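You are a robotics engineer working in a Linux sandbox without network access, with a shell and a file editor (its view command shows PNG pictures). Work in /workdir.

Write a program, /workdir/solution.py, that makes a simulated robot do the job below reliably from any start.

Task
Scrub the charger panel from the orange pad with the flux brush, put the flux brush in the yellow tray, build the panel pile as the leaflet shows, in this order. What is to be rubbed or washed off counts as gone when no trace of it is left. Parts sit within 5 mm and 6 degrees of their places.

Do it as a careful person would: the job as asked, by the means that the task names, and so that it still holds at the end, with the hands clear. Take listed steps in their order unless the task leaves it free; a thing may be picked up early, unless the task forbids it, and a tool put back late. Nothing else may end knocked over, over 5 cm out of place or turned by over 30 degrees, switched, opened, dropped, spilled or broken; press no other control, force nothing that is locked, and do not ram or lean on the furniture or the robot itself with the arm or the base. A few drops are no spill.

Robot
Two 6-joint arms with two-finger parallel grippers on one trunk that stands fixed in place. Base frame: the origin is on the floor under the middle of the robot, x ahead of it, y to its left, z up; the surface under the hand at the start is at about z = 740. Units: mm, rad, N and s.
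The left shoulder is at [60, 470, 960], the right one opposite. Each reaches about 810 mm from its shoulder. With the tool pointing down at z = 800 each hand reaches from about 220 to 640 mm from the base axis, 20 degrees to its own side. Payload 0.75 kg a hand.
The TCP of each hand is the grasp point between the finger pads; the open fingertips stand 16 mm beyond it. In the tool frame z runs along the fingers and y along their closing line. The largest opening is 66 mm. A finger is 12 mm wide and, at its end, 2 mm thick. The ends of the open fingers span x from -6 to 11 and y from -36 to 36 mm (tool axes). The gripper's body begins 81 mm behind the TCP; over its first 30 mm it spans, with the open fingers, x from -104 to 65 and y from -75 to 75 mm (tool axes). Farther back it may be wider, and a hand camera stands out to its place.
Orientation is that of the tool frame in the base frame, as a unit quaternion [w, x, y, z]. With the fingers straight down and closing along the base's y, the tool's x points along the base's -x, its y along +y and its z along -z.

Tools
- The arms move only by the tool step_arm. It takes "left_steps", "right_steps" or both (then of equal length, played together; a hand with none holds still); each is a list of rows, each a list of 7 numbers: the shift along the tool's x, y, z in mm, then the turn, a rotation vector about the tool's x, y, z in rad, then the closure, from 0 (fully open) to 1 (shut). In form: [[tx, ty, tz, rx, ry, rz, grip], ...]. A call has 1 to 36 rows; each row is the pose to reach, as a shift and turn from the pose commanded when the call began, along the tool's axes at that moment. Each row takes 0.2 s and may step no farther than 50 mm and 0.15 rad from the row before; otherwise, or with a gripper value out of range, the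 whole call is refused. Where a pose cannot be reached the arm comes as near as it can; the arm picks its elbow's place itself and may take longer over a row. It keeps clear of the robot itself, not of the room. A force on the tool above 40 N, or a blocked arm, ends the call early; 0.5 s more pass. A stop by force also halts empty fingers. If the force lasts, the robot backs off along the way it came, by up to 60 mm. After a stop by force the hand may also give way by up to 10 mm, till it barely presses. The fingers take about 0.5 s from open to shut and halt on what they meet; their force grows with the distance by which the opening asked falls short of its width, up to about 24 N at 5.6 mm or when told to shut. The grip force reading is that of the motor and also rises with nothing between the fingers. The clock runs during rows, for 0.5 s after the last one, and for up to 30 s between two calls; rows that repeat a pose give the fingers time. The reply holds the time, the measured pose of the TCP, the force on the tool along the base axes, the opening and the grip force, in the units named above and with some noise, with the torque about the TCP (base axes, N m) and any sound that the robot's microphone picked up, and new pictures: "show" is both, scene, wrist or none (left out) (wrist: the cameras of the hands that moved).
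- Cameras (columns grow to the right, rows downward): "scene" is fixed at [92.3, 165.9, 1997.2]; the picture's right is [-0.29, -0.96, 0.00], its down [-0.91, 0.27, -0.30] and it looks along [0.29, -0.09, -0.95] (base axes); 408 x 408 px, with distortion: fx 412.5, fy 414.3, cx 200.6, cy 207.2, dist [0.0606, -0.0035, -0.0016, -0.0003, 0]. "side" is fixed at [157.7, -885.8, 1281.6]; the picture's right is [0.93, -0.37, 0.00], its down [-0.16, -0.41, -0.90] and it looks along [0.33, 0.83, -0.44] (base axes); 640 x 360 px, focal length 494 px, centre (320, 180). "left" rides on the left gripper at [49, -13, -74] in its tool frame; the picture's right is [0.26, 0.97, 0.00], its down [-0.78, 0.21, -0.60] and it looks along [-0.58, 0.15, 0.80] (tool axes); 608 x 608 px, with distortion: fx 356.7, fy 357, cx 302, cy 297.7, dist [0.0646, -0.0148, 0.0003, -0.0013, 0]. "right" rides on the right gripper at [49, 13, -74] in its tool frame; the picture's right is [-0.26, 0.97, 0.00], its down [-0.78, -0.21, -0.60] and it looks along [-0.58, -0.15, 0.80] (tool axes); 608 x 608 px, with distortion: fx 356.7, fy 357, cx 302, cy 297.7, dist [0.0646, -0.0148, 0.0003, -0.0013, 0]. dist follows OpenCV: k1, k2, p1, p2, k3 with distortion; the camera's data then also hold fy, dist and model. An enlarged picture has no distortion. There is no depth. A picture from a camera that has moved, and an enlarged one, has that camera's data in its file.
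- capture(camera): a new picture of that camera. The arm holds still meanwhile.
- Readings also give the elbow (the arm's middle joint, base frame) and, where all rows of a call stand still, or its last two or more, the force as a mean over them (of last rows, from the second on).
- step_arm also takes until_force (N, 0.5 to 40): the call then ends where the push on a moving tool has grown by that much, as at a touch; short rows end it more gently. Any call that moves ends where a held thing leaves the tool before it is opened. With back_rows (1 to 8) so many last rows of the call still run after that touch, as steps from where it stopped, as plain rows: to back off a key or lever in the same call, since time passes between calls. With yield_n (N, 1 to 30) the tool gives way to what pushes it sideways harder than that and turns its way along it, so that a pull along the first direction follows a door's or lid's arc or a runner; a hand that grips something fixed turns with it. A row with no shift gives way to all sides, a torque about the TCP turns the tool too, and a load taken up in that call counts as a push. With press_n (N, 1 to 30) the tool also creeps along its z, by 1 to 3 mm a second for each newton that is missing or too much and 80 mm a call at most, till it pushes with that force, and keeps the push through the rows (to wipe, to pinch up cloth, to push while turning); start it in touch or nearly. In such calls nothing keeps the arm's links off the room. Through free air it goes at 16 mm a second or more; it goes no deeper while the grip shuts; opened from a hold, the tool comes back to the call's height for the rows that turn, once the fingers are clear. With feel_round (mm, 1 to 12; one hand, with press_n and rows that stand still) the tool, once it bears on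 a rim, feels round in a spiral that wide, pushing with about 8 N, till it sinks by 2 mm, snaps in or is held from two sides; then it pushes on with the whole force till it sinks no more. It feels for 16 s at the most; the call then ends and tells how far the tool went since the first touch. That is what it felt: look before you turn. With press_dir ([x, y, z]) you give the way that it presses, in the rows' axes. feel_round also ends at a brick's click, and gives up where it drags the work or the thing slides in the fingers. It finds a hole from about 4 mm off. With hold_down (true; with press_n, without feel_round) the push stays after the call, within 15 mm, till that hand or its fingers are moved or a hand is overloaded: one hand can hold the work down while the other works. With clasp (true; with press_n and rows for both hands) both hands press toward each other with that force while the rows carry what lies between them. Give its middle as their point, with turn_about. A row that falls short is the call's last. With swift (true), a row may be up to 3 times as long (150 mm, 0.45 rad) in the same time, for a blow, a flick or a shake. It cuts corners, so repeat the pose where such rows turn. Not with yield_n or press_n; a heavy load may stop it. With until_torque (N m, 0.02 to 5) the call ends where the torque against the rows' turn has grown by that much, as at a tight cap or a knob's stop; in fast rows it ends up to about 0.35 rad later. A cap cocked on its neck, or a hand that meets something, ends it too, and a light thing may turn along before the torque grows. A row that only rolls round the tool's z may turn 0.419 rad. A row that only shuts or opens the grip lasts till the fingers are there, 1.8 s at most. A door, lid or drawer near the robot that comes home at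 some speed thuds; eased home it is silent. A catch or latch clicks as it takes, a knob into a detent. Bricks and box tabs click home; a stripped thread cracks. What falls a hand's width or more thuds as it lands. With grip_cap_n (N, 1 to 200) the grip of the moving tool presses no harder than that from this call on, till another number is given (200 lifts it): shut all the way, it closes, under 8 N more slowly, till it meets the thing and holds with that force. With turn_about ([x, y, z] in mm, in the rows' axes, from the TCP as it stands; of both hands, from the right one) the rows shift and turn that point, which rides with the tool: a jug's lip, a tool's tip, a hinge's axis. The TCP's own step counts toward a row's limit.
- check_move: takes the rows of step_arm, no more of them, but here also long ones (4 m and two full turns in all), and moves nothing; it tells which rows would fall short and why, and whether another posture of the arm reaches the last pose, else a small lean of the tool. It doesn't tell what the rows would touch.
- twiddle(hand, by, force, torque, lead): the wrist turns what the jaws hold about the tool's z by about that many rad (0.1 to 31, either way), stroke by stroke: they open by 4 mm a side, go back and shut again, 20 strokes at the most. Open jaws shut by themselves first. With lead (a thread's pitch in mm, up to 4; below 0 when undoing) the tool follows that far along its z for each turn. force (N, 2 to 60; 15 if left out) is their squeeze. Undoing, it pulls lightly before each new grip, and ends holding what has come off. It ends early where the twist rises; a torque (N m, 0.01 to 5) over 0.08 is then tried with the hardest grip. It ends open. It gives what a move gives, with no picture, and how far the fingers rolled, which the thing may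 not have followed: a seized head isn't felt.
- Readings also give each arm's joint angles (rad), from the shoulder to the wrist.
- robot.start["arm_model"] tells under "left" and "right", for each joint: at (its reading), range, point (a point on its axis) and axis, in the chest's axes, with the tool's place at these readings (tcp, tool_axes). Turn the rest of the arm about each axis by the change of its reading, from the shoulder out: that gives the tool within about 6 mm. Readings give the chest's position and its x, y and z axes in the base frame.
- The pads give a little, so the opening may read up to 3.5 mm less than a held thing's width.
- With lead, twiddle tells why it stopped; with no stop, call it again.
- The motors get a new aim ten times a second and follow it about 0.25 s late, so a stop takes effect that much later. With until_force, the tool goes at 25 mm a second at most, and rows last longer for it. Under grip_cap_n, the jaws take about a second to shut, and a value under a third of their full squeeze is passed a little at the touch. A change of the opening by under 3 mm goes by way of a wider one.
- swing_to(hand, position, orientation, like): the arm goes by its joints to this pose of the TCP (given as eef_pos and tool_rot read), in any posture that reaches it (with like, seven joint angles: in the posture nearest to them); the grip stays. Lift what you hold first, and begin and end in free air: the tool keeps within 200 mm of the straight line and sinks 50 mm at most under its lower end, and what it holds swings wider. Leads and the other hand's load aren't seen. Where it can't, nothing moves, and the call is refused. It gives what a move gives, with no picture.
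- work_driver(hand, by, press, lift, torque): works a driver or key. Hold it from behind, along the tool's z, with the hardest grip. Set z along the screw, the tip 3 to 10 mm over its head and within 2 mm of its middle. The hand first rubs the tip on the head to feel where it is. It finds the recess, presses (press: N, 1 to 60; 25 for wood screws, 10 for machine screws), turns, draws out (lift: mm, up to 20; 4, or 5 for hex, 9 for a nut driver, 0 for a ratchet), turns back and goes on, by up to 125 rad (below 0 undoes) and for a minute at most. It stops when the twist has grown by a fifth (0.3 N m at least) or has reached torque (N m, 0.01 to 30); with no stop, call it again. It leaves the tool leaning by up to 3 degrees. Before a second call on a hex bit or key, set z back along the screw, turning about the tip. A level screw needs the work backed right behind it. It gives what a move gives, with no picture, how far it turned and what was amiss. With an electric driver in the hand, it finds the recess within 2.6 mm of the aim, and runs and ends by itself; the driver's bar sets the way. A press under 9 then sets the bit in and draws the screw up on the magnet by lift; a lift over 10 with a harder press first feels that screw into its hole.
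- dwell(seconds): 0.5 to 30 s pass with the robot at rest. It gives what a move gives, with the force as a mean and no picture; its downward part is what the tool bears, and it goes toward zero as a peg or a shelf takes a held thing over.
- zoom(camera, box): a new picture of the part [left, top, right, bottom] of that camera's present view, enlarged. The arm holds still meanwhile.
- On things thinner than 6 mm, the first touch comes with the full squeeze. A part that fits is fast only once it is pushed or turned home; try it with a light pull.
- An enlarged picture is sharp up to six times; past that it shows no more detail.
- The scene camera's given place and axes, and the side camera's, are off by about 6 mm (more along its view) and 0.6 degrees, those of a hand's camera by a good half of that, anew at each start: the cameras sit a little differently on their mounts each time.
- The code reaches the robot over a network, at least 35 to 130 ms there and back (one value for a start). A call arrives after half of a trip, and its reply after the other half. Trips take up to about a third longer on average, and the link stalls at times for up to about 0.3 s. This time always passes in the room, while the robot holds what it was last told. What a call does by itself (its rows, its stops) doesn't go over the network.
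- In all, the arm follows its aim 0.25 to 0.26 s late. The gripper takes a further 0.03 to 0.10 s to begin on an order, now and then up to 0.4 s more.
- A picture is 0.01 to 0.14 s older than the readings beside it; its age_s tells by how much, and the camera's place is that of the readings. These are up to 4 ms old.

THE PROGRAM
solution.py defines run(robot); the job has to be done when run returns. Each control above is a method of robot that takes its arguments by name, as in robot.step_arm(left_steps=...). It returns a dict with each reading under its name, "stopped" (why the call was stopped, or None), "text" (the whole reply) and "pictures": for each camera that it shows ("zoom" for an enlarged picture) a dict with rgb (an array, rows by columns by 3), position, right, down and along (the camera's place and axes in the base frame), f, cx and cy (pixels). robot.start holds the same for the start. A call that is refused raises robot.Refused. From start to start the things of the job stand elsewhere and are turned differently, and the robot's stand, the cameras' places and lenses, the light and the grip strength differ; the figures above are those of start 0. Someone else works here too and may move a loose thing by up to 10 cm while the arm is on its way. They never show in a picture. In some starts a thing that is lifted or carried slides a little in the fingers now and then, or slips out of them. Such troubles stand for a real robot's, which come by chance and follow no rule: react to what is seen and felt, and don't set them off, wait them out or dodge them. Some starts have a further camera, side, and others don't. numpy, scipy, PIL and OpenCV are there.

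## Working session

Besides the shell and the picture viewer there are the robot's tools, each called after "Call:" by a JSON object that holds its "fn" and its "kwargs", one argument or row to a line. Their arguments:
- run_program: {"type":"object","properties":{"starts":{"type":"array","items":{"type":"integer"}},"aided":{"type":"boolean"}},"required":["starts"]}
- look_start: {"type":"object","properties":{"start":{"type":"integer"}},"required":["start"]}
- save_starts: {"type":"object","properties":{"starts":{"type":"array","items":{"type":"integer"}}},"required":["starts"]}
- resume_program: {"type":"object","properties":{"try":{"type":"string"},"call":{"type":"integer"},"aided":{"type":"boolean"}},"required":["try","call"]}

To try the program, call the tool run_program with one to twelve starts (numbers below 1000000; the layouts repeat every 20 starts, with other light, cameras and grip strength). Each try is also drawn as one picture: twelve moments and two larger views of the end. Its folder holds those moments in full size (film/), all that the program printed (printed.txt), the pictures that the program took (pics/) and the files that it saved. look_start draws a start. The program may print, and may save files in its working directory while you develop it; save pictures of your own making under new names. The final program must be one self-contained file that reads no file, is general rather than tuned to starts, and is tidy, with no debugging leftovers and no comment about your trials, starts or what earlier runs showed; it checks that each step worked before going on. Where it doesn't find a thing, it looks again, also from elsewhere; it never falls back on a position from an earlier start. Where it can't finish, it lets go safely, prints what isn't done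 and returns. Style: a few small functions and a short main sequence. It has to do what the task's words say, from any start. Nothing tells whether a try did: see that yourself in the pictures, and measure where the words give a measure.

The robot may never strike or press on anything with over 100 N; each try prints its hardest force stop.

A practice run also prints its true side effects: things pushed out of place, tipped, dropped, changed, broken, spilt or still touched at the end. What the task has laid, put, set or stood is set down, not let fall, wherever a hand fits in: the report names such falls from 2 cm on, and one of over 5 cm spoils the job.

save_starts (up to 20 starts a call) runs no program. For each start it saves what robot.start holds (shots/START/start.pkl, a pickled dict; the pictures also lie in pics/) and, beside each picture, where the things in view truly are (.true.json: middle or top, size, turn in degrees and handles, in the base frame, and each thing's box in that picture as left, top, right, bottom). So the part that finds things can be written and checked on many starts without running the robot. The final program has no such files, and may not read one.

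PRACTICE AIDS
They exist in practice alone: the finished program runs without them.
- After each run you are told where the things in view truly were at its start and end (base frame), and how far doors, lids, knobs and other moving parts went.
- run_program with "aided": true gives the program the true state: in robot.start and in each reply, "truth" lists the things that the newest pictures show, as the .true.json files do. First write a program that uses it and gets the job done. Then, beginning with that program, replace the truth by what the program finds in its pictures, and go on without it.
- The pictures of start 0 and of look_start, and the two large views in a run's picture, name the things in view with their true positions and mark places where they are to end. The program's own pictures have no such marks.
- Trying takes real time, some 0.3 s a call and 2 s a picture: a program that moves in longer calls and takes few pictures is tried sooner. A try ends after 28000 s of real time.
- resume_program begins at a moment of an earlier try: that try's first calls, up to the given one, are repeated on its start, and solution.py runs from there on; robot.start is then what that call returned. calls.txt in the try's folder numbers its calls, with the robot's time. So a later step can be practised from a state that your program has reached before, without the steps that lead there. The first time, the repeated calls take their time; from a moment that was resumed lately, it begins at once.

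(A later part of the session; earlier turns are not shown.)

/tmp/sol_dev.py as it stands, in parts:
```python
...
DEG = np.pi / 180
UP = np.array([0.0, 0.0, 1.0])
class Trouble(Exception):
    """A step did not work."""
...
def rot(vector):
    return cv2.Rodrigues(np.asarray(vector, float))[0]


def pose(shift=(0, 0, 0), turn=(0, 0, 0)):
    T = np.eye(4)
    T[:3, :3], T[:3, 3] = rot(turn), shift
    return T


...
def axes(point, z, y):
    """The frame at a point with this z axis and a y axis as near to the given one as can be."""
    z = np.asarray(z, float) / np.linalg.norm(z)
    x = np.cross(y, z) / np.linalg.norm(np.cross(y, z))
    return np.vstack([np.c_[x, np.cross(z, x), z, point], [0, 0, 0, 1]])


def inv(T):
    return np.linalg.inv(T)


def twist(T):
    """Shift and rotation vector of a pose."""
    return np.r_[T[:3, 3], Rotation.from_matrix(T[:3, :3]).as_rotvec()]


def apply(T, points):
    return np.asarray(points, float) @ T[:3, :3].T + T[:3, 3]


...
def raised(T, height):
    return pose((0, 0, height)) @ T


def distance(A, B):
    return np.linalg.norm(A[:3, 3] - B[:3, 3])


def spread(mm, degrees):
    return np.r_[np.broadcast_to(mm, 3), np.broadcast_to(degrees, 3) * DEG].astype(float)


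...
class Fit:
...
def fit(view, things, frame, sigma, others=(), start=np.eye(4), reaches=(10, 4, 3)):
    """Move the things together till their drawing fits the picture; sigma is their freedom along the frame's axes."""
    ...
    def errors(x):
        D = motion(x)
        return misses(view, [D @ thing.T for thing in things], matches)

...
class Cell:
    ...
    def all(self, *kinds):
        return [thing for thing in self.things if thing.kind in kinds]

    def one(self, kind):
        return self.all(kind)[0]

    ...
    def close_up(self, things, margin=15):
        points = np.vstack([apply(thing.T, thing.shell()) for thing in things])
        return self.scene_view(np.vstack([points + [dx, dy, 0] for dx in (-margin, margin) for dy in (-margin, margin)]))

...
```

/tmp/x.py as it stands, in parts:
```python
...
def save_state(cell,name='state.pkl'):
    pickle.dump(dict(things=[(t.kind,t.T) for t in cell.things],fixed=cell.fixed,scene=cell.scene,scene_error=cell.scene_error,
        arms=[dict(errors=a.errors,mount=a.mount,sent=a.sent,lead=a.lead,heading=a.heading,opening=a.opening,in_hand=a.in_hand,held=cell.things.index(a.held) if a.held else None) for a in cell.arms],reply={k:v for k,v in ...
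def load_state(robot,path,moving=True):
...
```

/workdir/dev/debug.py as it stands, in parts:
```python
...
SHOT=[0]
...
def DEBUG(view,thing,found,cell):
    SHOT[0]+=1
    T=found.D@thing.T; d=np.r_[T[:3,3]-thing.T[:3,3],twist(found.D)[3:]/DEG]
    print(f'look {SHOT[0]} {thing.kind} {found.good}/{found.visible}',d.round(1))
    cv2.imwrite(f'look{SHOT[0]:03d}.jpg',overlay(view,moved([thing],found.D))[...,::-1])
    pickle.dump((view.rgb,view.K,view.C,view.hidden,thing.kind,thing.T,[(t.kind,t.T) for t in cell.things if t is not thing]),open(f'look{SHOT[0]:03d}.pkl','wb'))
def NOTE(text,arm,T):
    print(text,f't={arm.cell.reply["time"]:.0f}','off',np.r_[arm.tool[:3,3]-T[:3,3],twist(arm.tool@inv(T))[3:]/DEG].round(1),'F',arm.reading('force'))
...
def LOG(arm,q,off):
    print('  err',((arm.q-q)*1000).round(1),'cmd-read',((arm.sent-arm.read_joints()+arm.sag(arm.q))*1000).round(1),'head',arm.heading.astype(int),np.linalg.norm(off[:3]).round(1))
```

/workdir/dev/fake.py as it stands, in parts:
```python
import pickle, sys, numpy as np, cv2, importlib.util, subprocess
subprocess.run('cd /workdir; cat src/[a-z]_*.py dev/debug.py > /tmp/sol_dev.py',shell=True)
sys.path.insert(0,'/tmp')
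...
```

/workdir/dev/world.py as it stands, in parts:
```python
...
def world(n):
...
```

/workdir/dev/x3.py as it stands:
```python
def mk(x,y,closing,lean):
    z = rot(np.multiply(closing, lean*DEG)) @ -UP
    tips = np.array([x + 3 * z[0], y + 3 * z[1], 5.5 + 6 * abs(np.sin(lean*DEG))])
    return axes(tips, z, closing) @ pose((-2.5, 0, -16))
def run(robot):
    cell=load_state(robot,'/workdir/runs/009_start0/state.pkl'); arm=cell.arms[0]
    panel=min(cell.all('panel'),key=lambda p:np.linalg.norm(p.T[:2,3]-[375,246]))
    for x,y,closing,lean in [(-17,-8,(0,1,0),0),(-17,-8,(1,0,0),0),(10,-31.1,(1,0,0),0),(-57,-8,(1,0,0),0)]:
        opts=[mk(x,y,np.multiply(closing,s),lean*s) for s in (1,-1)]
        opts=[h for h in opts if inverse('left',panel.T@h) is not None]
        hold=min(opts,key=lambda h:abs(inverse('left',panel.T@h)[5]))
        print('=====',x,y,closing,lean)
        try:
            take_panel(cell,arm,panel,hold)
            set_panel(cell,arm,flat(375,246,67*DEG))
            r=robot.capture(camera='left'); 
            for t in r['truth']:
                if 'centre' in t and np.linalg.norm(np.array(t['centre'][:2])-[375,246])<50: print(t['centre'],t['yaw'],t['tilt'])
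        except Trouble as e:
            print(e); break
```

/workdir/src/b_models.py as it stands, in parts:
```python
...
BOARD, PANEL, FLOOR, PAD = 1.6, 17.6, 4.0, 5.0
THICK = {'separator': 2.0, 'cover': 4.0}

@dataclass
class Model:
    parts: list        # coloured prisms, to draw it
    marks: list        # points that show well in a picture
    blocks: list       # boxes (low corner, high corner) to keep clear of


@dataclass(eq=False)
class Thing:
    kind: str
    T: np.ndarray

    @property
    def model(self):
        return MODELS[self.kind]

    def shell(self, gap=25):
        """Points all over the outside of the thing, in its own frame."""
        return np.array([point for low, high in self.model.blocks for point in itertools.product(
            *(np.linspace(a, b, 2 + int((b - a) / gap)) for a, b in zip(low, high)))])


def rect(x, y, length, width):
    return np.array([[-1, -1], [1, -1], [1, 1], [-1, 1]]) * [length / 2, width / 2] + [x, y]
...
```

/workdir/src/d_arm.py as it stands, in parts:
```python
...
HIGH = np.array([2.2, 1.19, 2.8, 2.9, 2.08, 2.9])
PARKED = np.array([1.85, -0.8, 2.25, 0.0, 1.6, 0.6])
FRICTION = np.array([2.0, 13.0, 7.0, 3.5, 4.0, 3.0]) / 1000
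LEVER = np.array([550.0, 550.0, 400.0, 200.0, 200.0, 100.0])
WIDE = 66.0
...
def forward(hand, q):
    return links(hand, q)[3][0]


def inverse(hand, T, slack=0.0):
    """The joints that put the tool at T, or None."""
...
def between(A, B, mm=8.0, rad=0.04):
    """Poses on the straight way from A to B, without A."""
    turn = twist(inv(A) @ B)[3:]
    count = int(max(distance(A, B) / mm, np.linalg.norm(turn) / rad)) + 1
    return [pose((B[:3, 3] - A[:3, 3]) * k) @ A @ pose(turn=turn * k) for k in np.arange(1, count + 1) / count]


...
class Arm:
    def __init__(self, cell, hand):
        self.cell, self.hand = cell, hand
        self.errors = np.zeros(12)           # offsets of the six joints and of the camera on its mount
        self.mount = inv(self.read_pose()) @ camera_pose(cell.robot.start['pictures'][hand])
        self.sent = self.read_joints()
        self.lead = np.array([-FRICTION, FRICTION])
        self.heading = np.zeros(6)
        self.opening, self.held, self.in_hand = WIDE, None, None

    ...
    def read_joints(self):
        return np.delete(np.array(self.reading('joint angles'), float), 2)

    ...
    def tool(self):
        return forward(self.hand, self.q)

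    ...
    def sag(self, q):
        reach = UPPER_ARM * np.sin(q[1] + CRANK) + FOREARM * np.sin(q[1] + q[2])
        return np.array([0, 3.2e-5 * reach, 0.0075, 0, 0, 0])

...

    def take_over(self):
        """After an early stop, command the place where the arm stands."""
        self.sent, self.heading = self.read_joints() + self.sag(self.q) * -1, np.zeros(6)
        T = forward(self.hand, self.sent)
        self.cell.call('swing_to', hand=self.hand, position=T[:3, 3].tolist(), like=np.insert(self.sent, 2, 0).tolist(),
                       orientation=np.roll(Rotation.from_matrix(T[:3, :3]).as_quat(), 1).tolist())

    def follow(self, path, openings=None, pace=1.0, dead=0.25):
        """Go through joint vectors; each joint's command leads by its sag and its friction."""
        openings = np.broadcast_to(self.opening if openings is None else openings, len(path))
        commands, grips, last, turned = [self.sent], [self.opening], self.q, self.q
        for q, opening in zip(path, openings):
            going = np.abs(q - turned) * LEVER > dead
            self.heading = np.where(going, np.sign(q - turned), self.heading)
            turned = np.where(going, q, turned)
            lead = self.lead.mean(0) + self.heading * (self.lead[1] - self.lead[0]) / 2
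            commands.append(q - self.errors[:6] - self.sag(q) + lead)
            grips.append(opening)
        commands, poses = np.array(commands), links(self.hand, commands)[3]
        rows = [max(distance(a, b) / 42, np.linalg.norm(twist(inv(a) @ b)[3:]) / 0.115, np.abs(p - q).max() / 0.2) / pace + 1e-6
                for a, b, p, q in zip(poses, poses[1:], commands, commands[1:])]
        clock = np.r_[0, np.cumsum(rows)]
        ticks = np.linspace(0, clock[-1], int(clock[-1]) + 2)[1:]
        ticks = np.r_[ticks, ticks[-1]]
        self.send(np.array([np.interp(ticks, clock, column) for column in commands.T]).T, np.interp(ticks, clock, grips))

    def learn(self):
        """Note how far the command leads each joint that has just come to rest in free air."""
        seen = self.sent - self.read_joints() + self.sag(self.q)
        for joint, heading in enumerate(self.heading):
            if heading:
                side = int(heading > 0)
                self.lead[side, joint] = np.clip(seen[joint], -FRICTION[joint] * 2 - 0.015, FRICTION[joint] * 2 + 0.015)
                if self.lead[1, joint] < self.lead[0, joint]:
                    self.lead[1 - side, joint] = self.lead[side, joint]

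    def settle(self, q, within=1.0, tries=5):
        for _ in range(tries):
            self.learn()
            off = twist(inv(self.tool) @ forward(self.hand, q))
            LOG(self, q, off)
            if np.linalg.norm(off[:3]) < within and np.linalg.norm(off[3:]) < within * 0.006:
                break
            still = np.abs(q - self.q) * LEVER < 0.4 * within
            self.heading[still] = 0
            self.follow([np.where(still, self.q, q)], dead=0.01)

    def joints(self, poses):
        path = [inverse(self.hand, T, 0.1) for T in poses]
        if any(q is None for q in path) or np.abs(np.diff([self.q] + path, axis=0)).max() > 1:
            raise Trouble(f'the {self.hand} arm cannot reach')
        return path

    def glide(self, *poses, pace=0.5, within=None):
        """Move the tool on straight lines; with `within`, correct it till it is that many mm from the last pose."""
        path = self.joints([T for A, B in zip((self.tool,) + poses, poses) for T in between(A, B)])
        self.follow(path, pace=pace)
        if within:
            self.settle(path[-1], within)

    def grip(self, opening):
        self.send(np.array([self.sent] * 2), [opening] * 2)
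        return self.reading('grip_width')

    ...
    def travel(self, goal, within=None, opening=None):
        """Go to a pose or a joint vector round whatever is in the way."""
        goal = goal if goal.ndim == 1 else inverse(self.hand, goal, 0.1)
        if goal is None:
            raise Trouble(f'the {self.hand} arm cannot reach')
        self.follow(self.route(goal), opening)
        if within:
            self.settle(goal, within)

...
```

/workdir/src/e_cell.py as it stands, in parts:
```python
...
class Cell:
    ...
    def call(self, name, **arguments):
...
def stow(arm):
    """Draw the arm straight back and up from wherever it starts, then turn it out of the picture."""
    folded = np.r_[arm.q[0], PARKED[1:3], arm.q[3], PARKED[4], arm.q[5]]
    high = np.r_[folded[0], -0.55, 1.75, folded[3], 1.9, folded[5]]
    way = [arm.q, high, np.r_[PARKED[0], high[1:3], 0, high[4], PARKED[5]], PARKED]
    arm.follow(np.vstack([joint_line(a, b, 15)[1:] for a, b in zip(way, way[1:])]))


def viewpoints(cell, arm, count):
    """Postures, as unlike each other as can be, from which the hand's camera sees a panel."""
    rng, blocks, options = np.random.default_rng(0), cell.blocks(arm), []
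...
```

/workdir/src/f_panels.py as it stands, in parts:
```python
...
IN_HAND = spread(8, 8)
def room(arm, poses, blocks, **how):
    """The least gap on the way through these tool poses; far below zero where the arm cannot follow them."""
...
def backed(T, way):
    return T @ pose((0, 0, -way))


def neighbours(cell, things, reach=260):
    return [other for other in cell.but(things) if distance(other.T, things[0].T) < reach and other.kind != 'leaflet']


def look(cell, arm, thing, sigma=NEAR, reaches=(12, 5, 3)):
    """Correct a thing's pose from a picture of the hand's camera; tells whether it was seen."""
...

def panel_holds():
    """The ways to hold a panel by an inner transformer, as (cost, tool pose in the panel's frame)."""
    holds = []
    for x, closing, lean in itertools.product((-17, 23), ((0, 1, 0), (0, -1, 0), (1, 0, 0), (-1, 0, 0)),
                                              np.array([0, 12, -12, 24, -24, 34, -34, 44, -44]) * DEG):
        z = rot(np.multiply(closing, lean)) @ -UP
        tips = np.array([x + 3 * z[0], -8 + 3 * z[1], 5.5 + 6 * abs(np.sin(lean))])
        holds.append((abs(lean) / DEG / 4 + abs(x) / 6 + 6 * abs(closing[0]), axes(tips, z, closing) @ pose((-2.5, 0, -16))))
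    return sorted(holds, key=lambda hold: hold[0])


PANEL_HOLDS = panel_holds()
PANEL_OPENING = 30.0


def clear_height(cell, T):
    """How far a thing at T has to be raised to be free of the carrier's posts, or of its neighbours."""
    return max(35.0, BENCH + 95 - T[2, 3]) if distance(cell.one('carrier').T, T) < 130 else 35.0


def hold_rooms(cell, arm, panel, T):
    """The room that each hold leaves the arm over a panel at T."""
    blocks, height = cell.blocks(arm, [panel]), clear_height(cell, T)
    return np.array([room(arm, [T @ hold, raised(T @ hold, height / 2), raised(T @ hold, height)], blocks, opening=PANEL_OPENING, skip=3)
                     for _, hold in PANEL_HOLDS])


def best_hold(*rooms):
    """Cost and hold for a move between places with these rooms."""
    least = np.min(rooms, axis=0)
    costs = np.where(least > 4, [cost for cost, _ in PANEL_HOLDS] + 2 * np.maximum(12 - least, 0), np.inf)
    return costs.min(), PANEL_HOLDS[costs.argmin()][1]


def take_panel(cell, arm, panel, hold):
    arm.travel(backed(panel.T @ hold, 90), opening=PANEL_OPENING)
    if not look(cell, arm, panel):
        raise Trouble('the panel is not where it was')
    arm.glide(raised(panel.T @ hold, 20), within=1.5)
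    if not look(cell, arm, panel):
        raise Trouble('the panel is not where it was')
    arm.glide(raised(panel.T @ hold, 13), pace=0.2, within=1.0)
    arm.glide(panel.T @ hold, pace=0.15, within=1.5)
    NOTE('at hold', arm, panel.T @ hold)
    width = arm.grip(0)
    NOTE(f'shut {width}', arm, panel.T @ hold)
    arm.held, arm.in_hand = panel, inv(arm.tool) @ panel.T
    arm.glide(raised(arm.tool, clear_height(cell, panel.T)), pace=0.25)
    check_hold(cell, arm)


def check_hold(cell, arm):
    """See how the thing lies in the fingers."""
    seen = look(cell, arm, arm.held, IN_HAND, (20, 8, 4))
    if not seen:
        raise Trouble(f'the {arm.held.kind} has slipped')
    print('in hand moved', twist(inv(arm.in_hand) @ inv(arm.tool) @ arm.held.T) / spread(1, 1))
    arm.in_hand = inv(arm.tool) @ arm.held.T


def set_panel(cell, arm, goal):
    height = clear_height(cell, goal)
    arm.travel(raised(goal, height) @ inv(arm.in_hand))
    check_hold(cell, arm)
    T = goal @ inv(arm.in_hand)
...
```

```bash
cd /workdir; python3 - <<'EOF'
p='src/d_arm.py'; s=open(p).read()
s=s.replace("        self.lead = np.array([-FRICTION, FRICTION])\n","        self.bias, self.band = np.zeros(6), FRICTION.copy()\n")
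s=s.replace("FRICTION = np.array([2.0, 13.0, 7.0, 3.5, 4.0, 3.0]) / 1000","FRICTION = np.array([2.0, 13.0, 6.0, 3.5, 4.0, 3.0]) / 1000")
s=s.replace('''            lead = self.lead.mean(0) + self.heading * (self.lead[1] - self.lead[0]) / 2
            commands.append(q - self.errors[:6] - self.sag(q) + lead)''','''            commands.append(q - self.errors[:6] - self.sag(q) + self.bias + self.heading * self.band)''')
old=s[s.index("    def learn(self):"):s.index("    def settle(")]
s=s.replace(old,'''    def learn(self):
        """Note how far the command leads each joint that has just come to rest in free air."""
        seen = self.sent - self.read_joints() + self.sag(self.q)
        news = np.clip(seen - self.bias - self.heading * self.band, -0.012, 0.012) * np.abs(self.heading)
        self.bias = np.clip(self.bias + 0.55 * news, -0.02, 0.02)
        self.band = np.clip(self.band + 0.15 * news * self.heading, FRICTION / 2, FRICTION * 2)

''')
old=s[s.index("    def take_over(self):"):s.index("    def follow(")]
s=s.replace(old,'''    def take_over(self):
        """Command the place where the arm stands, so that later rows start from a known pose."""
        self.sent, self.heading = self.read_joints() - self.sag(self.q), np.zeros(6)
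        T = forward(self.hand, self.sent)
        self.cell.call('swing_to', hand=self.hand, position=T[:3, 3].tolist(), like=np.insert(self.sent, 2, 0).tolist(),
                       orientation=np.roll(Rotation.from_matrix(T[:3, :3]).as_quat(), 1).tolist())

''')
open(p,'w').write(s)
p='src/e_cell.py'; s=open(p).read()
s=s.replace('''for a, b in zip(way, way[1:])]))


def viewpoints''','''for a, b in zip(way, way[1:])]))
    arm.take_over()


def viewpoints''')
open(p,'w').write(s)
p='src/f_panels.py'; s=open(p).read()
s=s.replace("arm.glide(panel.T @ hold, pace=0.15, within=1.5)","arm.glide(panel.T @ hold, pace=0.15)")
s=s.replace("arm.glide(raised(panel.T @ hold, 20), within=1.5)","arm.glide(raised(panel.T @ hold, 18), within=2)")
s=s.replace("PANEL_OPENING = 30.0","PANEL_OPENING = 26.0")
open(p,'w').write(s)
p='dev/debug.py'; s=open(p).read()
s=s.replace("lead=a.lead,","bias=a.bias,band=a.band,")
open(p,'w').write(s)
p='dev/x3.py'; s=open(p).read()
s=s.replace("arm=cell.arms[0]\n","arm=cell.arms[0]; arm.take_over()\n").replace("(-17,-8,(0,1,0),0),(-17,-8,(1,0,0),0),(10,-31.1,(1,0,0),0),(-57,-8,(1,0,0),0)","(-16,-6.5,(0,1,0),0),(-15,-8,(1,0,0),0),(11,-31.1,(1,0,0),0),(-55,-8,(1,0,0),0)")
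s=s.replace("        try:\n","        global PANEL_OPENING; PANEL_OPENING=26 if closing[1] or y<-20 else 32\n        try:\n")
open(p,'w').write(s)
EOF
cat dev/debug.py dev/x3.py > /tmp/x.py; ./build.sh /tmp/x.py
```

```text
(no output)
```

Call:
{"fn": "resume_program", "kwargs": {
  "try": "009_start0",
  "call": 43,
  "aided": true
}}

```text
start 0: the program ran to its end; ended at 216 s after 89 calls; force stops 0; side effects: none; picture: runs/013_start0/film.png
truly, at the start (base frame, mm): flux brush middle [371.0, -242.0, 747.0], turned 96.0 degrees; charger panel middle [389.0, 37.0, 754.0], turned 95.0 degrees; yellow tray top [585.0, -382.0, 744.0], turned -83.0 degrees; panel carrier middle [575.0, 34.0, 778.0], turned -89.0 degrees; charger panel middle [477.0, -185.0, 749.0], turned 85.0 degrees; charger panel middle [608.0, -192.0, 749.0], turned -86.0 degrees; separator sheet middle [588.0, 379.0, 838.0], turned -2.0 degrees; charger panel middle [375.0, 246.0, 749.0], turned 67.0 degrees; charger panel middle [509.0, 246.0, 749.0], turned -88.0 degrees; separator sheet middle [589.0, 419.0, 838.0], turned -2.0 degrees; charger panel middle [647.0, 261.0, 749.0], turned -106.0 degrees; cardboard cover middle [591.0, 462.0, 838.0], turned -2.0 degrees; orange pad middle [389.0, 37.0, 742.0], turned -87.0 degrees; yellow tray middle [585.0, -382.0, 750.0], turned -83.0 degrees
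truly, at the end (base frame, mm): flux brush middle [371.0, -242.0, 747.0], turned 96.0 degrees; charger panel middle [389.0, 37.0, 754.0], turned 95.0 degrees; yellow tray top [585.0, -382.0, 744.0], turned -83.0 degrees; panel carrier middle [575.0, 34.0, 778.0], turned -89.0 degrees; charger panel middle [477.0, -185.0, 749.0], turned 85.0 degrees; charger panel middle [608.0, -192.0, 749.0], turned -86.0 degrees; separator sheet middle [588.0, 379.0, 838.0], turned -2.0 degrees; charger panel middle [374.0, 244.0, 749.0], turned 67.0 degrees; charger panel middle [509.0, 246.0, 749.0], turned -88.0 degrees; separator sheet middle [589.0, 419.0, 838.0], turned -2.0 degrees; charger panel middle [647.0, 261.0, 749.0], turned -106.0 degrees; cardboard cover middle [591.0, 462.0, 838.0], turned -2.0 degrees; orange pad middle [389.0, 37.0, 742.0], turned -87.0 degrees; sheet holder middle [590.0, 422.0, 762.0], turned -92.0 degrees
  6.3  0.2 -0.9] head [-1  1 -1  1  1  0] 1.1
  err [ 0.3  0.5 -0.4  3.9 -0.5  0.5] cmd-read [-0.6 -5.   9.3 -1.1 -3.   3.1] head [0 0 1 0 0 0] 0.7
at hold t=179 off [-2.1  1.  -1.4  0.2  0.4  0.1] F [-2.4, 2.4, 4.8]
shut 14.6 t=180 off [-1.   1.3 -1.4  0.3  0.1  0.2] F [-0.5, 0.8, 5.6]
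look 11 panel 30/33 [ 0.3 -1.4  0.2  0.1 -0.3 -0.1]
in hand moved [-1.15 -0.81  0.23 -0.22 -0.15 -0.05]
look 12 panel 29/33 [-0.  -0.   0.1  0.   0.1  0. ]
in hand moved [-0.03  0.02  0.07  0.11  0.02  0.04]
  err [-0.7 -0.1 -1.   3.6 -5.5 -4.4] cmd-read [ 3.5  7.9 -1.3 -4.2 -0.6  5.4] head [ 1  1 -1 -1 -1  0] 1.6
  err [ 2.3 -0.8  5.6 -3.3  1.7 -1.4] cmd-read [ 1.   8.7  4.   0.3 -3.9  4.1] head [ 1  1  1 -1 -1  1] 2.7
  err [ 0.3 -0.8  0.6 -2.3  1.7 -1.4] cmd-read [-4.8  9.3 -4.5  8.5 -0.9  1.8] head [-1  1 -1  1  0  0] 0.5
  err [-2.7  1.3 -0.4  3.7 -0.5 -1.5] cmd-read [-2.   7.7  5.9  4.1 -2.9  3.3] head [-1  1  1  1 -1  0] 0.8
over goal t=189 off [ 0.4  0.5 -0.5 -0.1  0.1  0.2] F [1.5, -0.8, 2.6]
at goal t=190 off [-0.3  0.3 -0.4  0.   0.2  0.1] F [-0.4, 1.4, 5.8]
[372.0, 246.0, 749.0] 67.0 0
===== -55 -8 (1, 0, 0) 0
look 13 panel 78/79 [-0.6  0.8 -0.7 -0.2  0.   0.3]
  err [-1.5 -2.8  1.7  3.9  2.7  0.6] cmd-read [-1.3 10.9  4.1 -5.2 -5.7  3. ] head [-1  1  1 -1 -1  1] 1.1
look 14 panel 33/36 [ 0.  -0.1  0.4  0.2 -0.4 -0.2]
  err [-2.7 -0.8  2.1  3.2 -2.4 -4.6] cmd-read [ 5.9 10.8  2.5 -7.2 -2.6  7.8] head [ 1  1  1 -1 -1  1] 0.7
at hold t=200 off [-1.   1.4  1.4  0.5  0.1 -0.4] F [-8.9, 9.5, 9.4]
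shut 23.0 t=202 off [-0.6 -0.1  1.4  0.4  0.  -0.4] F [-7.4, 7.8, 7.0]
look 15 panel 18/22 [-0.1 -1.6 -0.1 -0.2  0.3  0.1]
in hand moved [-1.5  -0.58 -0.12  0.17  0.26  0.07]
look 16 panel 20/23 [ 0.1 -0.1  0.1 -0.  -0.3 -0.2]
in hand moved [-0.04 -0.14  0.08 -0.25 -0.06 -0.19]
  err [ 1.6  0.1  2.5  1.2 -1.7 -2. ] cmd-read [-2.3 10.4 -8.1  1.2  3.3  3.6] head [-1  1 -1  1  1 -1] 1.2
  err [-0.4  3.3 -2.4 -1.4  2.1 -2.5] cmd-read [-1.4  7.2  4.6 -5.3 -4.7  5.5] head [-1  1  1 -1 -1 -1] 0.9
  err [-2.4  0.4 -4.  -3.   2.6 -1.1] cmd-read [ 0.9  7.8  7.9 -2.8 -6.7  9.3] head [-1  1  1 -1 -1  1] 1.9
  err [-0.4  0.4  2.   6.  -4.4  0.9] cmd-read [ 6.  -5.   4.7 -2.8 -1.5  5.1] head [ 1  0  1  1 -1  0] 0.9
  err [-0.4  0.4  2.   2.  -4.4  0.9] cmd-read [ 3.1 -5.  -7.5 -8.1  7.1  7.1] head [ 0  0 -1 -1  1  0] 0.6
over goal t=211 off [-0.1 -0.1 -0.6 -0.1 -0.   0.2] F [-3.5, 3.5, -2.3]
at goal t=213 off [ 0.6 -0.7 -0.4  0.2 -0.4  0.1] F [-4.0, 4.3, 3.8]
[374.0, 244.0, 749.0] 67.0 0
```

```bash
cd /workdir; cat runs/013_start0/printed.txt | sed 's/  */ /g' | awk '/err/{printf "%s ",$NF; next}{print}'
```

```text
===== -16 -6.5 (0, 1, 0) 0
look 1 panel 48/49 [-0.9 -1.5 0.5 0.2 -0. 0.1]
1.9 look 2 panel 34/38 [-0.4 0.7 -0.5 0.4 -0.3 -0. ]
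0.6 at hold t=122 off [-1.5 0.6 -1.2 0.5 0.1 0.1] F [0.2, 1.2, 3.8]
shut 15.7 t=124 off [-1.7 0.3 -1.2 0.4 0.2 0. ] F [-1.5, 0.5, 6.3]
look 3 panel 17/19 [-3.3 1.6 -0.3 -0.4 0.5 -0.5]
in hand moved [ 0.21 3.66 -0.3 0.25 0.55 -0.47]
look 4 panel 18/20 [-0. -0. 0. 0.1 0.1 -0. ]
in hand moved [-0.03 0.01 0.03 0.11 -0.06 -0.04]
1.3 0.6 2.4 1.4 1.5 1.9 1.1 over goal t=137 off [-0.3 1.3 -1.2 0.1 -0.1 0.3] F [1.5, -0.9, -3.7]
at goal t=138 off [-0.2 0.7 -0.2 0.1 -0.2 -0. ] F [-5.9, 4.8, 7.6]
[376.0, 245.0, 749.0] 67.0 0
===== -15 -8 (1, 0, 0) 0
look 5 panel 77/78 [ 4.1 0. -0.1 0.1 -0. 0.3]
0.4 look 6 panel 45/48 [-0.5 -0.2 -0.2 0.2 0.4 -0. ]
0.2 at hold t=150 off [-0.6 -0.5 1.5 0. 0.2 -0.2] F [-9.1, 5.9, 8.9]
shut 22.8 t=151 off [-0.6 -0.5 0.9 0. 0.2 -0.2] F [-8.7, 5.7, 7.8]
look 7 panel 26/31 [-0.7 -1.6 -0.5 0. -0.4 0.1]
in hand moved [-1.72 0.08 -0.53 -0.32 -0.18 0.07]
look 8 panel 26/31 [-0. -0. 0. -0. -0. 0.]
in hand moved [-0. 0. 0.01 -0.04 -0.01 0. ]
1.8 1.1 1.2 1.3 1.3 0.6 1.9 1.2 0.3 over goal t=166 off [-0.3 -0. -0.1 0.1 0.1 0.1] F [5.9, -3.9, -8.3]
at goal t=167 off [-0.5 -0.1 -0.1 -0. -0.3 -0.2] F [-1.9, 1.4, 5.4]
[372.0, 245.0, 749.0] 66.0 0
===== 11 -31.1 (1, 0, 0) 0
look 9 panel 64/65 [-0.6 0. -0.4 -0.2 -0.5 -0.4]
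1.2 look 10 panel 43/47 [ 0. 0.6 -0.7 -0.2 0.3 0.2]
1.4 1.1 0.7 at hold t=179 off [-2.1 1. -1.4 0.2 0.4 0.1] F [-2.4, 2.4, 4.8]
shut 14.6 t=180 off [-1. 1.3 -1.4 0.3 0.1 0.2] F [-0.5, 0.8, 5.6]
look 11 panel 30/33 [ 0.3 -1.4 0.2 0.1 -0.3 -0.1]
in hand moved [-1.15 -0.81 0.23 -0.22 -0.15 -0.05]
look 12 panel 29/33 [-0. -0. 0.1 0. 0.1 0. ]
in hand moved [-0.03 0.02 0.07 0.11 0.02 0.04]
1.6 2.7 0.5 0.8 over goal t=189 off [ 0.4 0.5 -0.5 -0.1 0.1 0.2] F [1.5, -0.8, 2.6]
at goal t=190 off [-0.3 0.3 -0.4 0. 0.2 0.1] F [-0.4, 1.4, 5.8]
[372.0, 246.0, 749.0] 67.0 0
===== -55 -8 (1, 0, 0) 0
look 13 panel 78/79 [-0.6 0.8 -0.7 -0.2 0. 0.3]
1.1 look 14 panel 33/36 [ 0. -0.1 0.4 0.2 -0.4 -0.2]
0.7 at hold t=200 off [-1. 1.4 1.4 0.5 0.1 -0.4] F [-8.9, 9.5, 9.4]
shut 23.0 t=202 off [-0.6 -0.1 1.4 0.4 0. -0.4] F [-7.4, 7.8, 7.0]
look 15 panel 18/22 [-0.1 -1.6 -0.1 -0.2 0.3 0.1]
in hand moved [-1.5 -0.58 -0.12 0.17 0.26 0.07]
look 16 panel 20/23 [ 0.1 -0.1 0.1 -0. -0.3 -0.2]
in hand moved [-0.04 -0.14 0.08 -0.25 -0.06 -0.19]
1.2 0.9 1.9 0.9 0.6 over goal t=211 off [-0.1 -0.1 -0.6 -0.1 -0. 0.2] F [-3.5, 3.5, -2.3]
at goal t=213 off [ 0.6 -0.7 -0.4 0.2 -0.4 0.1] F [-4.0, 4.3, 3.8]
[374.0, 244.0, 749.0] 67.0 0
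```

```bash
cd /workdir; python3 - <<'EOF'
p='src/f_panels.py'; s=open(p).read()
old=s[s.index("def panel_holds"):s.index("def clear_height")]
s=s.replace(old,'''@dataclass
class Hold:
    G: np.ndarray        # the tool's pose in the thing's frame
    opening: float
    cost: float


def panel_holds():
    """The ways to hold a panel by one of its transformers, the tool leaning about its closing line."""
    holds = []
    for x, (closing, middle, opening, cost), sign, lean in itertools.product(
            (-60, -20, 20, 60), (((1, 0, 0), (5.3, -8), 34, 0), ((0, 1, 0), (4, -7), 25, 8)), (1, -1),
            np.array([0, 12, -12, 24, -24, 32, -32, 39, -39, 46, -46]) * DEG):
        z = rot(np.multiply(closing, lean)) @ -UP
        tips = np.array([x + middle[0], middle[1], 5.5 + 6 * abs(np.sin(lean))]) + z * [5, 5, 0]
        holds.append(Hold(axes(tips, z, np.multiply(closing, sign)) @ pose((-2.5, 0, -16)), opening, cost + 25 * lean ** 2 + abs(x) / 10))
    return holds


PANEL_HOLDS = panel_holds()


''')
old=s[s.index("def hold_rooms"):s.index("def take_panel")]
s=s.replace(old,'''def hold_rooms(cell, arm, panel, T):
    """The room that each hold leaves the arm over a panel at T."""
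    blocks, height = cell.blocks(arm, [panel]), clear_height(cell, T)
    return np.array([room(arm, [raised(T @ hold.G, h) for h in (0, height / 2, height)], blocks, opening=hold.opening, skip=3)
                     for hold in PANEL_HOLDS])


def best_hold(*rooms):
    """Cost and hold for a move between places with these rooms."""
    least = np.min(rooms, axis=0)
    costs = np.where(least > 4, [hold.cost for hold in PANEL_HOLDS] + 2 * np.maximum(12 - least, 0), np.inf)
    return costs.min(), PANEL_HOLDS[costs.argmin()]


''')
open(p,'w').write(s)
EOF
cat > /tmp/t.py <<'EOF'
import sys; sys.path.insert(0,'/workdir/dev')
from world import *
def name(h):
    h=h.G; z=h[:3,2]; return f"{'x' if abs(h[0,1])>.5 else 'y'}{np.degrees(np.arccos(-z[2])):.0f}{'o' if abs(apply(h,(0,0,16))[0])>45 else ''}"
for n in range(20):
    c=world(n); t=time.time(); out=[]
    C=c.one('carrier').T
    ps=[p for p in c.all('panel') if p.T[2,2]>0]
    P={(a,p):hold_rooms(c,a,p,p.T) for a in c.arms for p in ps}
    for y in (45,-45):
        g=C@pose((0,y,FLOOR)); R={a:hold_rooms(c,a,ps[0],g) for a in c.arms}
        out.append(f'| {y}:')
        for p in ps:
            b=min([(*best_hold(R[a],P[a,p]),a.hand[0]) for a in c.arms],key=lambda b:b[0])
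            out.append(b[2]+name(b[1]) if b[0]<1e9 else '--')
        out.append('any '+','.join(a.hand[0]+(name(best_hold(R[a])[1]) if best_hold(R[a])[0]<1e9 else '--') for a in c.arms))
    out.append('unreachable %s'%[i for i,p in enumerate(ps) if min(best_hold(P[a,p])[0] for a in c.arms)>1e9])
    print(n,' '.join(out),round(time.time()-t,1))
EOF
python3 /tmp/t.py
```

```text
0 | 45: -- -- -- lx32o -- any lx32o,r-- | -45: -- rx39 lx24 lx24 lx32 any lx24,rx39 unreachable [] 0.8
1 | 45: -- -- lx39o lx39o -- any lx39o,r-- | -45: -- -- lx24 lx24 lx24 any lx24,r-- unreachable [] 0.9
2 | 45: -- -- lx0 lx0 lx0 any lx0,r-- | -45: ry24 ry24 lx0 lx0 lx0 any lx0,ry24 unreachable [] 1.3
3 | 45: rx24o rx24o -- -- -- any l--,rx24o | -45: rx12 rx12 ry24 -- -- any l--,rx12 unreachable [] 0.8
4 | 45: rx12 rx12 ly0o lx12 lx12 any lx12,rx12 | -45: rx0 rx0 lx0 lx0 lx0 any lx0,rx0 unreachable [] 1.6
5 | 45: lx24o -- lx0o lx12 lx12 any lx12,r-- | -45: ry32 ry32 lx0 lx0 lx0 any lx0,ry32 unreachable [] 1.1
6 | 45: -- -- lx24 lx24 -- any lx24,rx46 | -45: -- -- lx39o -- -- any lx39o,r-- unreachable [] 0.9
7 | 45: rx32o rx32o -- lx46o -- any lx46o,rx32o | -45: rx12 rx12 lx24 lx24 lx24 any lx24,rx12 unreachable [] 0.9
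8 | 45: ly32 -- lx12o lx24 lx24 any lx24,r-- | -45: ly32 -- lx0 lx0 lx0 any lx0,r-- unreachable [] 1.0
9 | 45: rx32 rx32 -- lx46o -- any lx24o,rx32 | -45: rx12 rx12 lx0o lx24 lx24 any lx24,rx12 unreachable [] 1.2
10 | 45: -- -- lx32 lx32 -- any lx32,r-- | -45: ry24 -- lx0 lx0 lx0 any lx0,ry24 unreachable [] 1.2
11 | 45: rx39 -- rx32o -- -- any l--,rx39 | -45: rx12 -- -- -- -- any l--,rx12 unreachable [] 0.8
12 | 45: lx24o -- ly12 lx12 lx12 any lx12,r-- | -45: ly24 -- lx0 lx0 lx0 any lx0,r-- unreachable [] 0.9
13 | 45: rx24 rx24 lx12o lx24 lx24 any lx24,rx24 | -45: rx0 rx0 lx0 lx0 lx0 any lx0,rx0 unreachable [] 1.2
14 | 45: -- -- lx24 lx24 -- any lx24,r-- | -45: rx32 rx32 -- -- -- any lx32o,rx32 unreachable [] 0.9
15 | 45: ly32 -- lx0 lx0 lx0 any lx0,r-- | -45: ry24 -- lx0 lx0 lx0 any lx0,ry24 unreachable [] 1.0
16 | 45: ry24 ry24 lx24o lx24 lx24 any lx24,ry24 | -45: -- -- lx0 lx0 lx0 any lx0,r-- unreachable [] 0.9
17 | 45: lx32o -- lx12 lx12 lx12 any lx12,r-- | -45: ry24 ry24 lx0 lx0 lx0 any lx0,ry24 unreachable [] 1.1
18 | 45: -- -- lx32 lx32 lx32 any lx32,r-- | -45: -- -- lx12 lx12 lx12 any lx12,r-- unreachable [] 0.9
19 | 45: rx12 rx12 rx12 lx32o -- any lx32o,rx12 | -45: rx0 rx0 rx12 lx24 lx24 any lx24,rx0 unreachable [] 1.2
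```

```bash
cd /workdir; python3 - <<'EOF'
p='src/d_arm.py'; s=open(p).read()
old=s[s.index("    def joints(self, poses):"):s.index("    def grip(")]
s=s.replace(old,'''    def glide(self, *poses, openings=None, pace=0.5, within=None):
        """Move the tool on straight lines; with `within`, correct it till it is that many mm from the last pose."""
        legs = [between(A, B) for A, B in zip((self.tool,) + poses, poses)]
        path = [inverse(self.hand, T, SLACK) for leg in legs for T in leg]
        if any(q is None for q in path) or np.abs(np.diff([self.q] + path, axis=0)).max() > 1:
            raise Trouble(f'the {self.hand} arm cannot reach')
        if openings is not None:
            openings = np.interp(np.arange(len(path)) + 1, np.cumsum([0] + [len(leg) for leg in legs]), [self.opening, *openings])
        self.follow(path, openings, pace)
        if within:
            self.settle(path[-1], within)

''')
s=s.replace("inverse(self.hand, goal, 0.1)","inverse(self.hand, goal, SLACK)")
s=s.replace("PARKED = ","SLACK = np.array([0.1, 0.025, 0.15, 0.1, 0.1, 0.1])\nPARKED = ")
s=s.replace("            LOG(self, q, off)\n","")
s=s.replace("rows = [max(distance(a, b) / 42, np.linalg.norm(twist(inv(a) @ b)[3:]) / 0.115, np.abs(p - q).max() / 0.2) / pace + 1e-6\n                for a, b, p, q in zip(poses, poses[1:], commands, commands[1:])]",
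"rows = [max(distance(a, b) / 42, np.linalg.norm(twist(inv(a) @ b)[3:]) / 0.115, np.abs(p - q).max() / 0.2, abs(wider) / 40) / pace + 1e-6\n                for a, b, p, q, wider in zip(poses, poses[1:], commands, commands[1:], np.diff(grips))]")
s=s.replace("commands, grips, last, turned = [self.sent], [self.opening], self.q, self.q","commands, grips, turned = [self.sent], [self.opening], self.q")
open(p,'w').write(s)

p='src/f_panels.py'; s=open(p).read()
s=s[:s.index("def take_panel")]+'''def take_panel(cell, arm, panel, hold):
    arm.travel(backed(panel.T @ hold.G, 90), opening=hold.opening)
    expect(cell, arm, panel)
    arm.glide(raised(panel.T @ hold.G, 18), within=2)
    expect(cell, arm, panel)
    arm.glide(raised(panel.T @ hold.G, 13), pace=0.2, within=1.2)
    arm.glide(panel.T @ hold.G, pace=0.15)
    NOTE('at hold', arm, panel.T @ hold.G)
    if arm.tool[2, 3] - (panel.T @ hold.G)[2, 3] > 3.5:
        raise Trouble('the fingers did not get down beside the transformer')
    grasp(arm, panel, 12, 26)
    arm.glide(raised(arm.tool, clear_height(cell, panel.T)), pace=0.25)
    check_hold(cell, arm)


def set_panel(cell, arm, hold, goal):
    height = clear_height(cell, goal)
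    arm.travel(raised(goal, height) @ inv(arm.in_hand))
    check_hold(cell, arm)
    T = goal @ inv(arm.in_hand)
    arm.glide(raised(T, height), raised(T, 22), pace=0.3, within=1.5)
    arm.glide(raised(T, 3), pace=0.15, within=0.9)
    NOTE('over goal', arm, raised(T, 3))
    arm.glide(raised(T, -1), pace=0.1)
    NOTE('at goal', arm, T)
    arm.held.T, arm.held = goal, None
    arm.grip(hold.opening - 3)
    arm.glide(raised(T, 14), pace=0.12)
    arm.glide(raised(T, height), pace=0.4)
'''
s=s.replace('''@dataclass
class Hold:''','''def expect(cell, arm, thing):
    if not look(cell, arm, thing):
        raise Trouble(f'the {thing.kind} is not where it was')


def grasp(arm, thing, least, most):
    width = arm.grip(0)
    print('width', width)
    if not least <= width <= most:
        raise Trouble(f'the fingers missed the {thing.kind}')
    arm.held, arm.in_hand = thing, inv(arm.tool) @ thing.T


def check_hold(cell, arm):
    """See how the thing lies in the fingers."""
    if not look(cell, arm, arm.held, IN_HAND, (20, 8, 4)):
        raise Trouble(f'the {arm.held.kind} has slipped')
    print('in hand moved', twist(inv(arm.in_hand) @ inv(arm.tool) @ arm.held.T) / spread(1, 1))
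    arm.in_hand = inv(arm.tool) @ arm.held.T


@dataclass
class Hold:''')
open(p,'w').write(s)
EOF
cat > src/g_plates.py <<'EOF'

# ---------------------------------------------------------------- plates pinched at an edge

@dataclass
class Pinch:
    point: tuple         # where the fingers cross the edge, in the thing's frame
    inward: tuple        # the way from there into the plate
    span: float          # how far off the opposite support is
    depth: float

    def edge(self, T):
        """A frame on the edge of the plate lying at T: x into the plate, z up."""
        normal = T[:3, 2] * np.sign(T[2, 2])
        return axes(apply(T, self.point), normal, np.cross(normal, T[:3, :3] @ self.inward))

    def hold(self, side, angle=0.0):
        tips = np.add(self.point, np.multiply(self.inward, self.depth))
        return axes(tips, rot(UP * angle) @ self.inward, UP * side) @ pose((-2.5, 0, -16))


def hinged(pinch, tilt, drop=0.0):
    """The edge's pose in its frame when the plate is tilted about its opposite support, which lies `drop` lower."""
    return pose((pinch.span, 0, -drop), (0, tilt, 0)) @ pose((-pinch.span, 0, drop))


def laying(pinch, G, goal, tilt, steep, height):
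    """Tool poses that bring the far edge down first, then lower the near edge on the lower finger and draw out."""
    E = pinch.edge(goal)
    local = inv(E) @ goal @ G
    depth = apply(local, (2.5, 0, 16))[0]
    down = E @ hinged(pinch, tilt) @ local
    last = E @ pose((10, 0, 3), (0, steep, 0)) @ pose((-depth, 0, WIDE / 2)) @ local
    way = E[:3, 0]
    return [raised(down, height), down, last, pose(-16 * way + UP) @ last, pose(-40 * way + 50 * UP) @ last]


def best_laying(cell, arm, thing, pinch, G, goal, blocks):
    """The flattest way to lay a plate at its goal that leaves the arm room, as (cost, tilt, steep)."""
    best, height = (np.inf, 0, 0), clear_height(cell, goal)
    for tilt in np.arange(10, 41, 5) * DEG:
        above, down = laying(pinch, G, goal, tilt, tilt, height)[:2]
        first = room(arm, [above, down], blocks, opening=0, skip=3)
        if first < 5:
            continue
        for steep in tilt + np.arange(0, 25, 6) * DEG:
            last, out, away = laying(pinch, G, goal, tilt, steep, height)[2:]
            gap = min(first, room(arm, [down, *between(down, last, 30, 0.2), out, away], blocks, opening=WIDE, skip=4) + 4)
            if gap >= 5 and steep > 21 * DEG:
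                best = min(best, ((tilt + steep) / DEG / 3 + 2 * max(14 - gap, 0), tilt, steep))
        if tilt / DEG / 1.5 > best[0]:
            break
    return best


def lay(cell, arm, pinch, goal, tilt, steep, measure):
    """Lay the pinched plate at the goal; measure() corrects its pose in the fingers."""
    def poses():
        return laying(pinch, inv(arm.in_hand), goal, tilt, steep, clear_height(cell, goal))

    arm.travel(poses()[0])
    measure(cell, arm)
    above, down, last, out, away = poses()
    arm.glide(raised(above, -12), pace=0.3, within=1.0)
    NOTE('above', arm, raised(above, -12))
    for T in between(raised(above, -12), raised(down, 1), 22):
        arm.glide(T, pace=0.15)
        NOTE('down', arm, T)
    arm.held.T, arm.held = goal, None
    way = between(down, last, 4, 0.02)
    arm.glide(*way, openings=np.minimum(np.linspace(4, 1.3 * WIDE, len(way)), WIDE), pace=0.15)
    NOTE('last', arm, last)
    SNAP(cell, arm)
    arm.glide(out, pace=0.1)
    arm.glide(away, pace=0.4)


# ---------------------------------------------------------------- sheets

SHEET_OPENING = 26.0


def sheet_goals(T):
    """The poses in which a sheet lies the same as at T."""
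    return [T @ pose(turn=turn) for turn in np.vstack([np.zeros(3), np.eye(3) * np.pi])]


def drawing_out(sheet, G):
    """Tool poses from above the standing sheet to the pinch, and up out of the rack."""
    return [sheet.T @ pose((0, way, 0)) @ G for way in (45, 0, 58)]


def plan_sheet(cell, sheet, goal):
    plans = []
    for arm in cell.arms:
        blocks = cell.blocks(arm, [sheet])
        for x, angle, side in itertools.product((0, -22, 22, -44, 44), np.array([0, -20, 20, -38, 38]) * DEG, (1, -1)):
            pinch = Pinch((x, 93, 0), (0, -1, 0), 172, 22)
            G, cost = pinch.hold(side, angle), abs(x) / 10 + abs(angle) * 10
            if cost + 12 > min([plan[0] for plan in plans], default=np.inf) or room(arm, drawing_out(sheet, G), blocks, opening=SHEET_OPENING) < 5:
                continue
            for T in sheet_goals(goal):
                more, tilt, steep = best_laying(cell, arm, sheet, pinch, G, T, blocks)
                plans.append((cost + more, arm, pinch, G, T, tilt, steep))
    best = min(plans, key=lambda plan: plan[0], default=[np.inf])
    if best[0] == np.inf:
        raise Trouble(f'no way to bring the {sheet.kind} to the carrier')
    return best[1:]


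def measure_sheet(cell, arm):
    """See from above how the sheet lies in the fingers."""
    sheet = arm.held
    view = cell.close_up([sheet])
    found = fit(view, [sheet], sheet.T, spread((12, 12, 0.4), (0.3, 0.3, 6)), neighbours(cell, [sheet]), reaches=(16, 6, 3))
    DEBUG(view, sheet, found, cell)
    if not found.holds(8, 0.5):
        raise Trouble(f'the {sheet.kind} has slipped')
    sheet.T = found.D @ sheet.T
    arm.in_hand = inv(arm.tool) @ sheet.T


def move_sheet(cell, sheet, goal):
    arm, pinch, G, goal, tilt, steep = plan_sheet(cell, sheet, goal)
    print(arm.hand, pinch, G[:3, 2], tilt / DEG, steep / DEG)
    arm.travel(raised(drawing_out(sheet, G)[0], 25), opening=SHEET_OPENING)
    look(cell, arm, sheet, spread((3, 3, 1), (0.5, 0.5, 1)))
    above, at, up = drawing_out(sheet, G)
    arm.glide(above, within=1.5)
    arm.glide(at, pace=0.25, within=1.5)
    NOTE('at sheet', arm, at)
    grasp(arm, sheet, -3, 6)
    NOTE('shut', arm, at)
    SNAP(cell, arm)
    arm.glide(up, pace=0.2)
    NOTE('up', arm, up)
    SNAP(cell, arm)
    lay(cell, arm, pinch, goal, tilt, steep, measure_sheet)
EOF
cat >> dev/debug.py <<'EOF'
def SNAP(cell,arm):
    SHOT[0]+=1
    r=cell.robot.capture(camera=arm.hand); cv2.imwrite(f'look{SHOT[0]:03d}.jpg',r['pictures'][arm.hand]['rgb'][...,::-1]); print('snap',SHOT[0])
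EOF
cat > /tmp/t.py <<'EOF'
import sys; sys.path.insert(0,'/workdir/dev')
from world import *
for n in range(20):
    c=world(n); t=time.time(); out=[]
    C=c.one('carrier').T; ps=c.all('panel'); ps.sort(key=lambda p:(p.T[2,2]<0,-p.T[1,3]))
    sheets=c.all('separator','cover'); z=FLOOR
    for k,sh in enumerate(sheets):
        for y in (45,-45): ps.pop(0).T=C@pose((0,y,z))
        z+=PANEL; g=C@pose((0,0,z+THICK[sh.kind]/2)); z+=THICK[sh.kind]
        try:
            arm,pinch,G,T,tilt,steep=plan_sheet(c,sh,g)
            out.append(f"{arm.hand[0]} x{pinch.point[0]} a{np.degrees(np.arcsin(G[0,2])):.0f} t{tilt/DEG:.0f} s{steep/DEG:.0f} q{inverse(arm.hand,laying(pinch,G,T,tilt,steep,0)[1])[3:].round(1)}")
        except Trouble as e: out.append('NONE')
        sh.T=g
    print(n,' | '.join(out),round(time.time()-t,1))
EOF
python3 /tmp/t.py
```

```text
0 l x0 a0 t20 s32 q[-1.6  1.   0.6] | l x0 a0 t20 s26 q[-1.6  1.   0.6] | l x0 a0 t10 s22 q[-1.8  1.1  0.8] 0.5
1 l x0 a0 t20 s32 q[-1.6  1.   0.6] | l x0 a0 t20 s26 q[-1.6  0.9  0.6] | l x0 a0 t10 s22 q[-1.8  1.1  0.8] 0.5
2 l x0 a0 t20 s32 q[-1.9  1.   1.1] | l x0 a0 t20 s26 q[-1.8  1.   1. ] | l x0 a0 t15 s27 q[-1.9  1.1  1.1] 0.8
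3 l x22 a0 t20 s32 q[-1.4  1.   0.3] | l x-22 a0 t20 s26 q[-1.4  1.  -2.8] | l x-22 a0 t10 s22 q[-1.7  1.1 -2.6] 1.1
4 l x0 a0 t25 s37 q[-1.3  1.2 -2.5] | l x0 a0 t20 s26 q[-1.4  1.2 -2.5] | l x0 a0 t15 s27 q[-1.5  1.3 -2.4] 2.5
5 l x0 a0 t20 s32 q[-1.8  1.   1. ] | l x0 a0 t20 s26 q[-1.8  1.   1. ] | l x0 a0 t10 s22 q[-1.9  1.2  1.1] 0.9
6 l x0 a0 t20 s32 q[-1.4  1.2  0.4] | l x0 a0 t20 s26 q[-1.4  1.2 -2.8] | l x0 a0 t10 s22 q[-1.5  1.3 -2.6] 0.6
7 l x0 a0 t20 s32 q[-1.5  1.   0.5] | l x0 a0 t20 s26 q[-1.5  1.  -2.7] | l x0 a0 t10 s22 q[-1.7  1.2  0.6] 0.7
8 l x0 a0 t20 s32 q[-1.7  1.   0.8] | l x0 a0 t20 s26 q[-1.6  1.   0.8] | l x0 a0 t10 s22 q[-1.8  1.2 -2.2] 0.7
9 l x0 a0 t20 s32 q[-1.4  1.2  0.5] | l x0 a0 t20 s26 q[-1.4  1.2 -2.7] | l x0 a0 t10 s22 q[-1.5  1.3  0.6] 1.0
10 l x0 a0 t20 s32 q[-1.9  0.9  0.9] | l x0 a0 t20 s26 q[-1.9  0.9  0.9] | l x0 a0 t10 s22 q[-2.1  1.1  1.1] 0.9
11 l x0 a20 t25 s31 q[-1.4  0.7  0.4] | l x0 a20 t20 s26 q[-1.6  0.8 -2.6] | l x0 a20 t10 s22 q[-1.8  0.9  0.6] 0.6
12 l x0 a0 t20 s32 q[-1.7  1.   0.9] | l x0 a0 t20 s26 q[-1.7  1.   0.9] | l x0 a0 t10 s22 q[-1.8  1.2 -2.1] 0.7
13 l x0 a0 t20 s32 q[-1.5  1.1 -2.5] | l x0 a0 t20 s26 q[-1.5  1.1 -2.5] | l x0 a0 t15 s27 q[-1.6  1.2  0.7] 1.2
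14 l x0 a0 t20 s26 q[ 1.5  1.1 -0.6] | l x0 a0 t15 s27 q[ 1.6  1.2 -0.6] | l x0 a0 t10 s22 q[ 1.6  1.2 -0.7] 0.2
15 l x0 a0 t20 s32 q[-1.7  1.1  1. ] | l x0 a0 t20 s26 q[-1.7  1.1  0.9] | l x0 a0 t15 s27 q[-1.7  1.2  1. ] 0.9
16 l x0 a0 t15 s27 q[1.9 1.  2.2] | l x0 a0 t15 s27 q[1.9 1.  2.2] | l x0 a0 t10 s22 q[2.  1.1 2.2] 0.3
17 l x0 a0 t20 s32 q[-2.   1.   1.1] | l x0 a0 t20 s26 q[-1.9  1.   1. ] | l x0 a0 t10 s22 q[-2.   1.2  1.2] 0.9
18 l x0 a0 t20 s32 q[-1.7  0.9  0.8] | l x0 a0 t20 s26 q[-1.7  0.9  0.7] | l x0 a0 t10 s22 q[-1.9  1.1  0.9] 0.6
19 l x0 a0 t20 s32 q[-1.3  1.3 -2.8] | l x0 a0 t20 s26 q[-1.3  1.3 -2.8] | l x0 a0 t15 s27 q[-1.4  1.3 -2.7] 0.7
```

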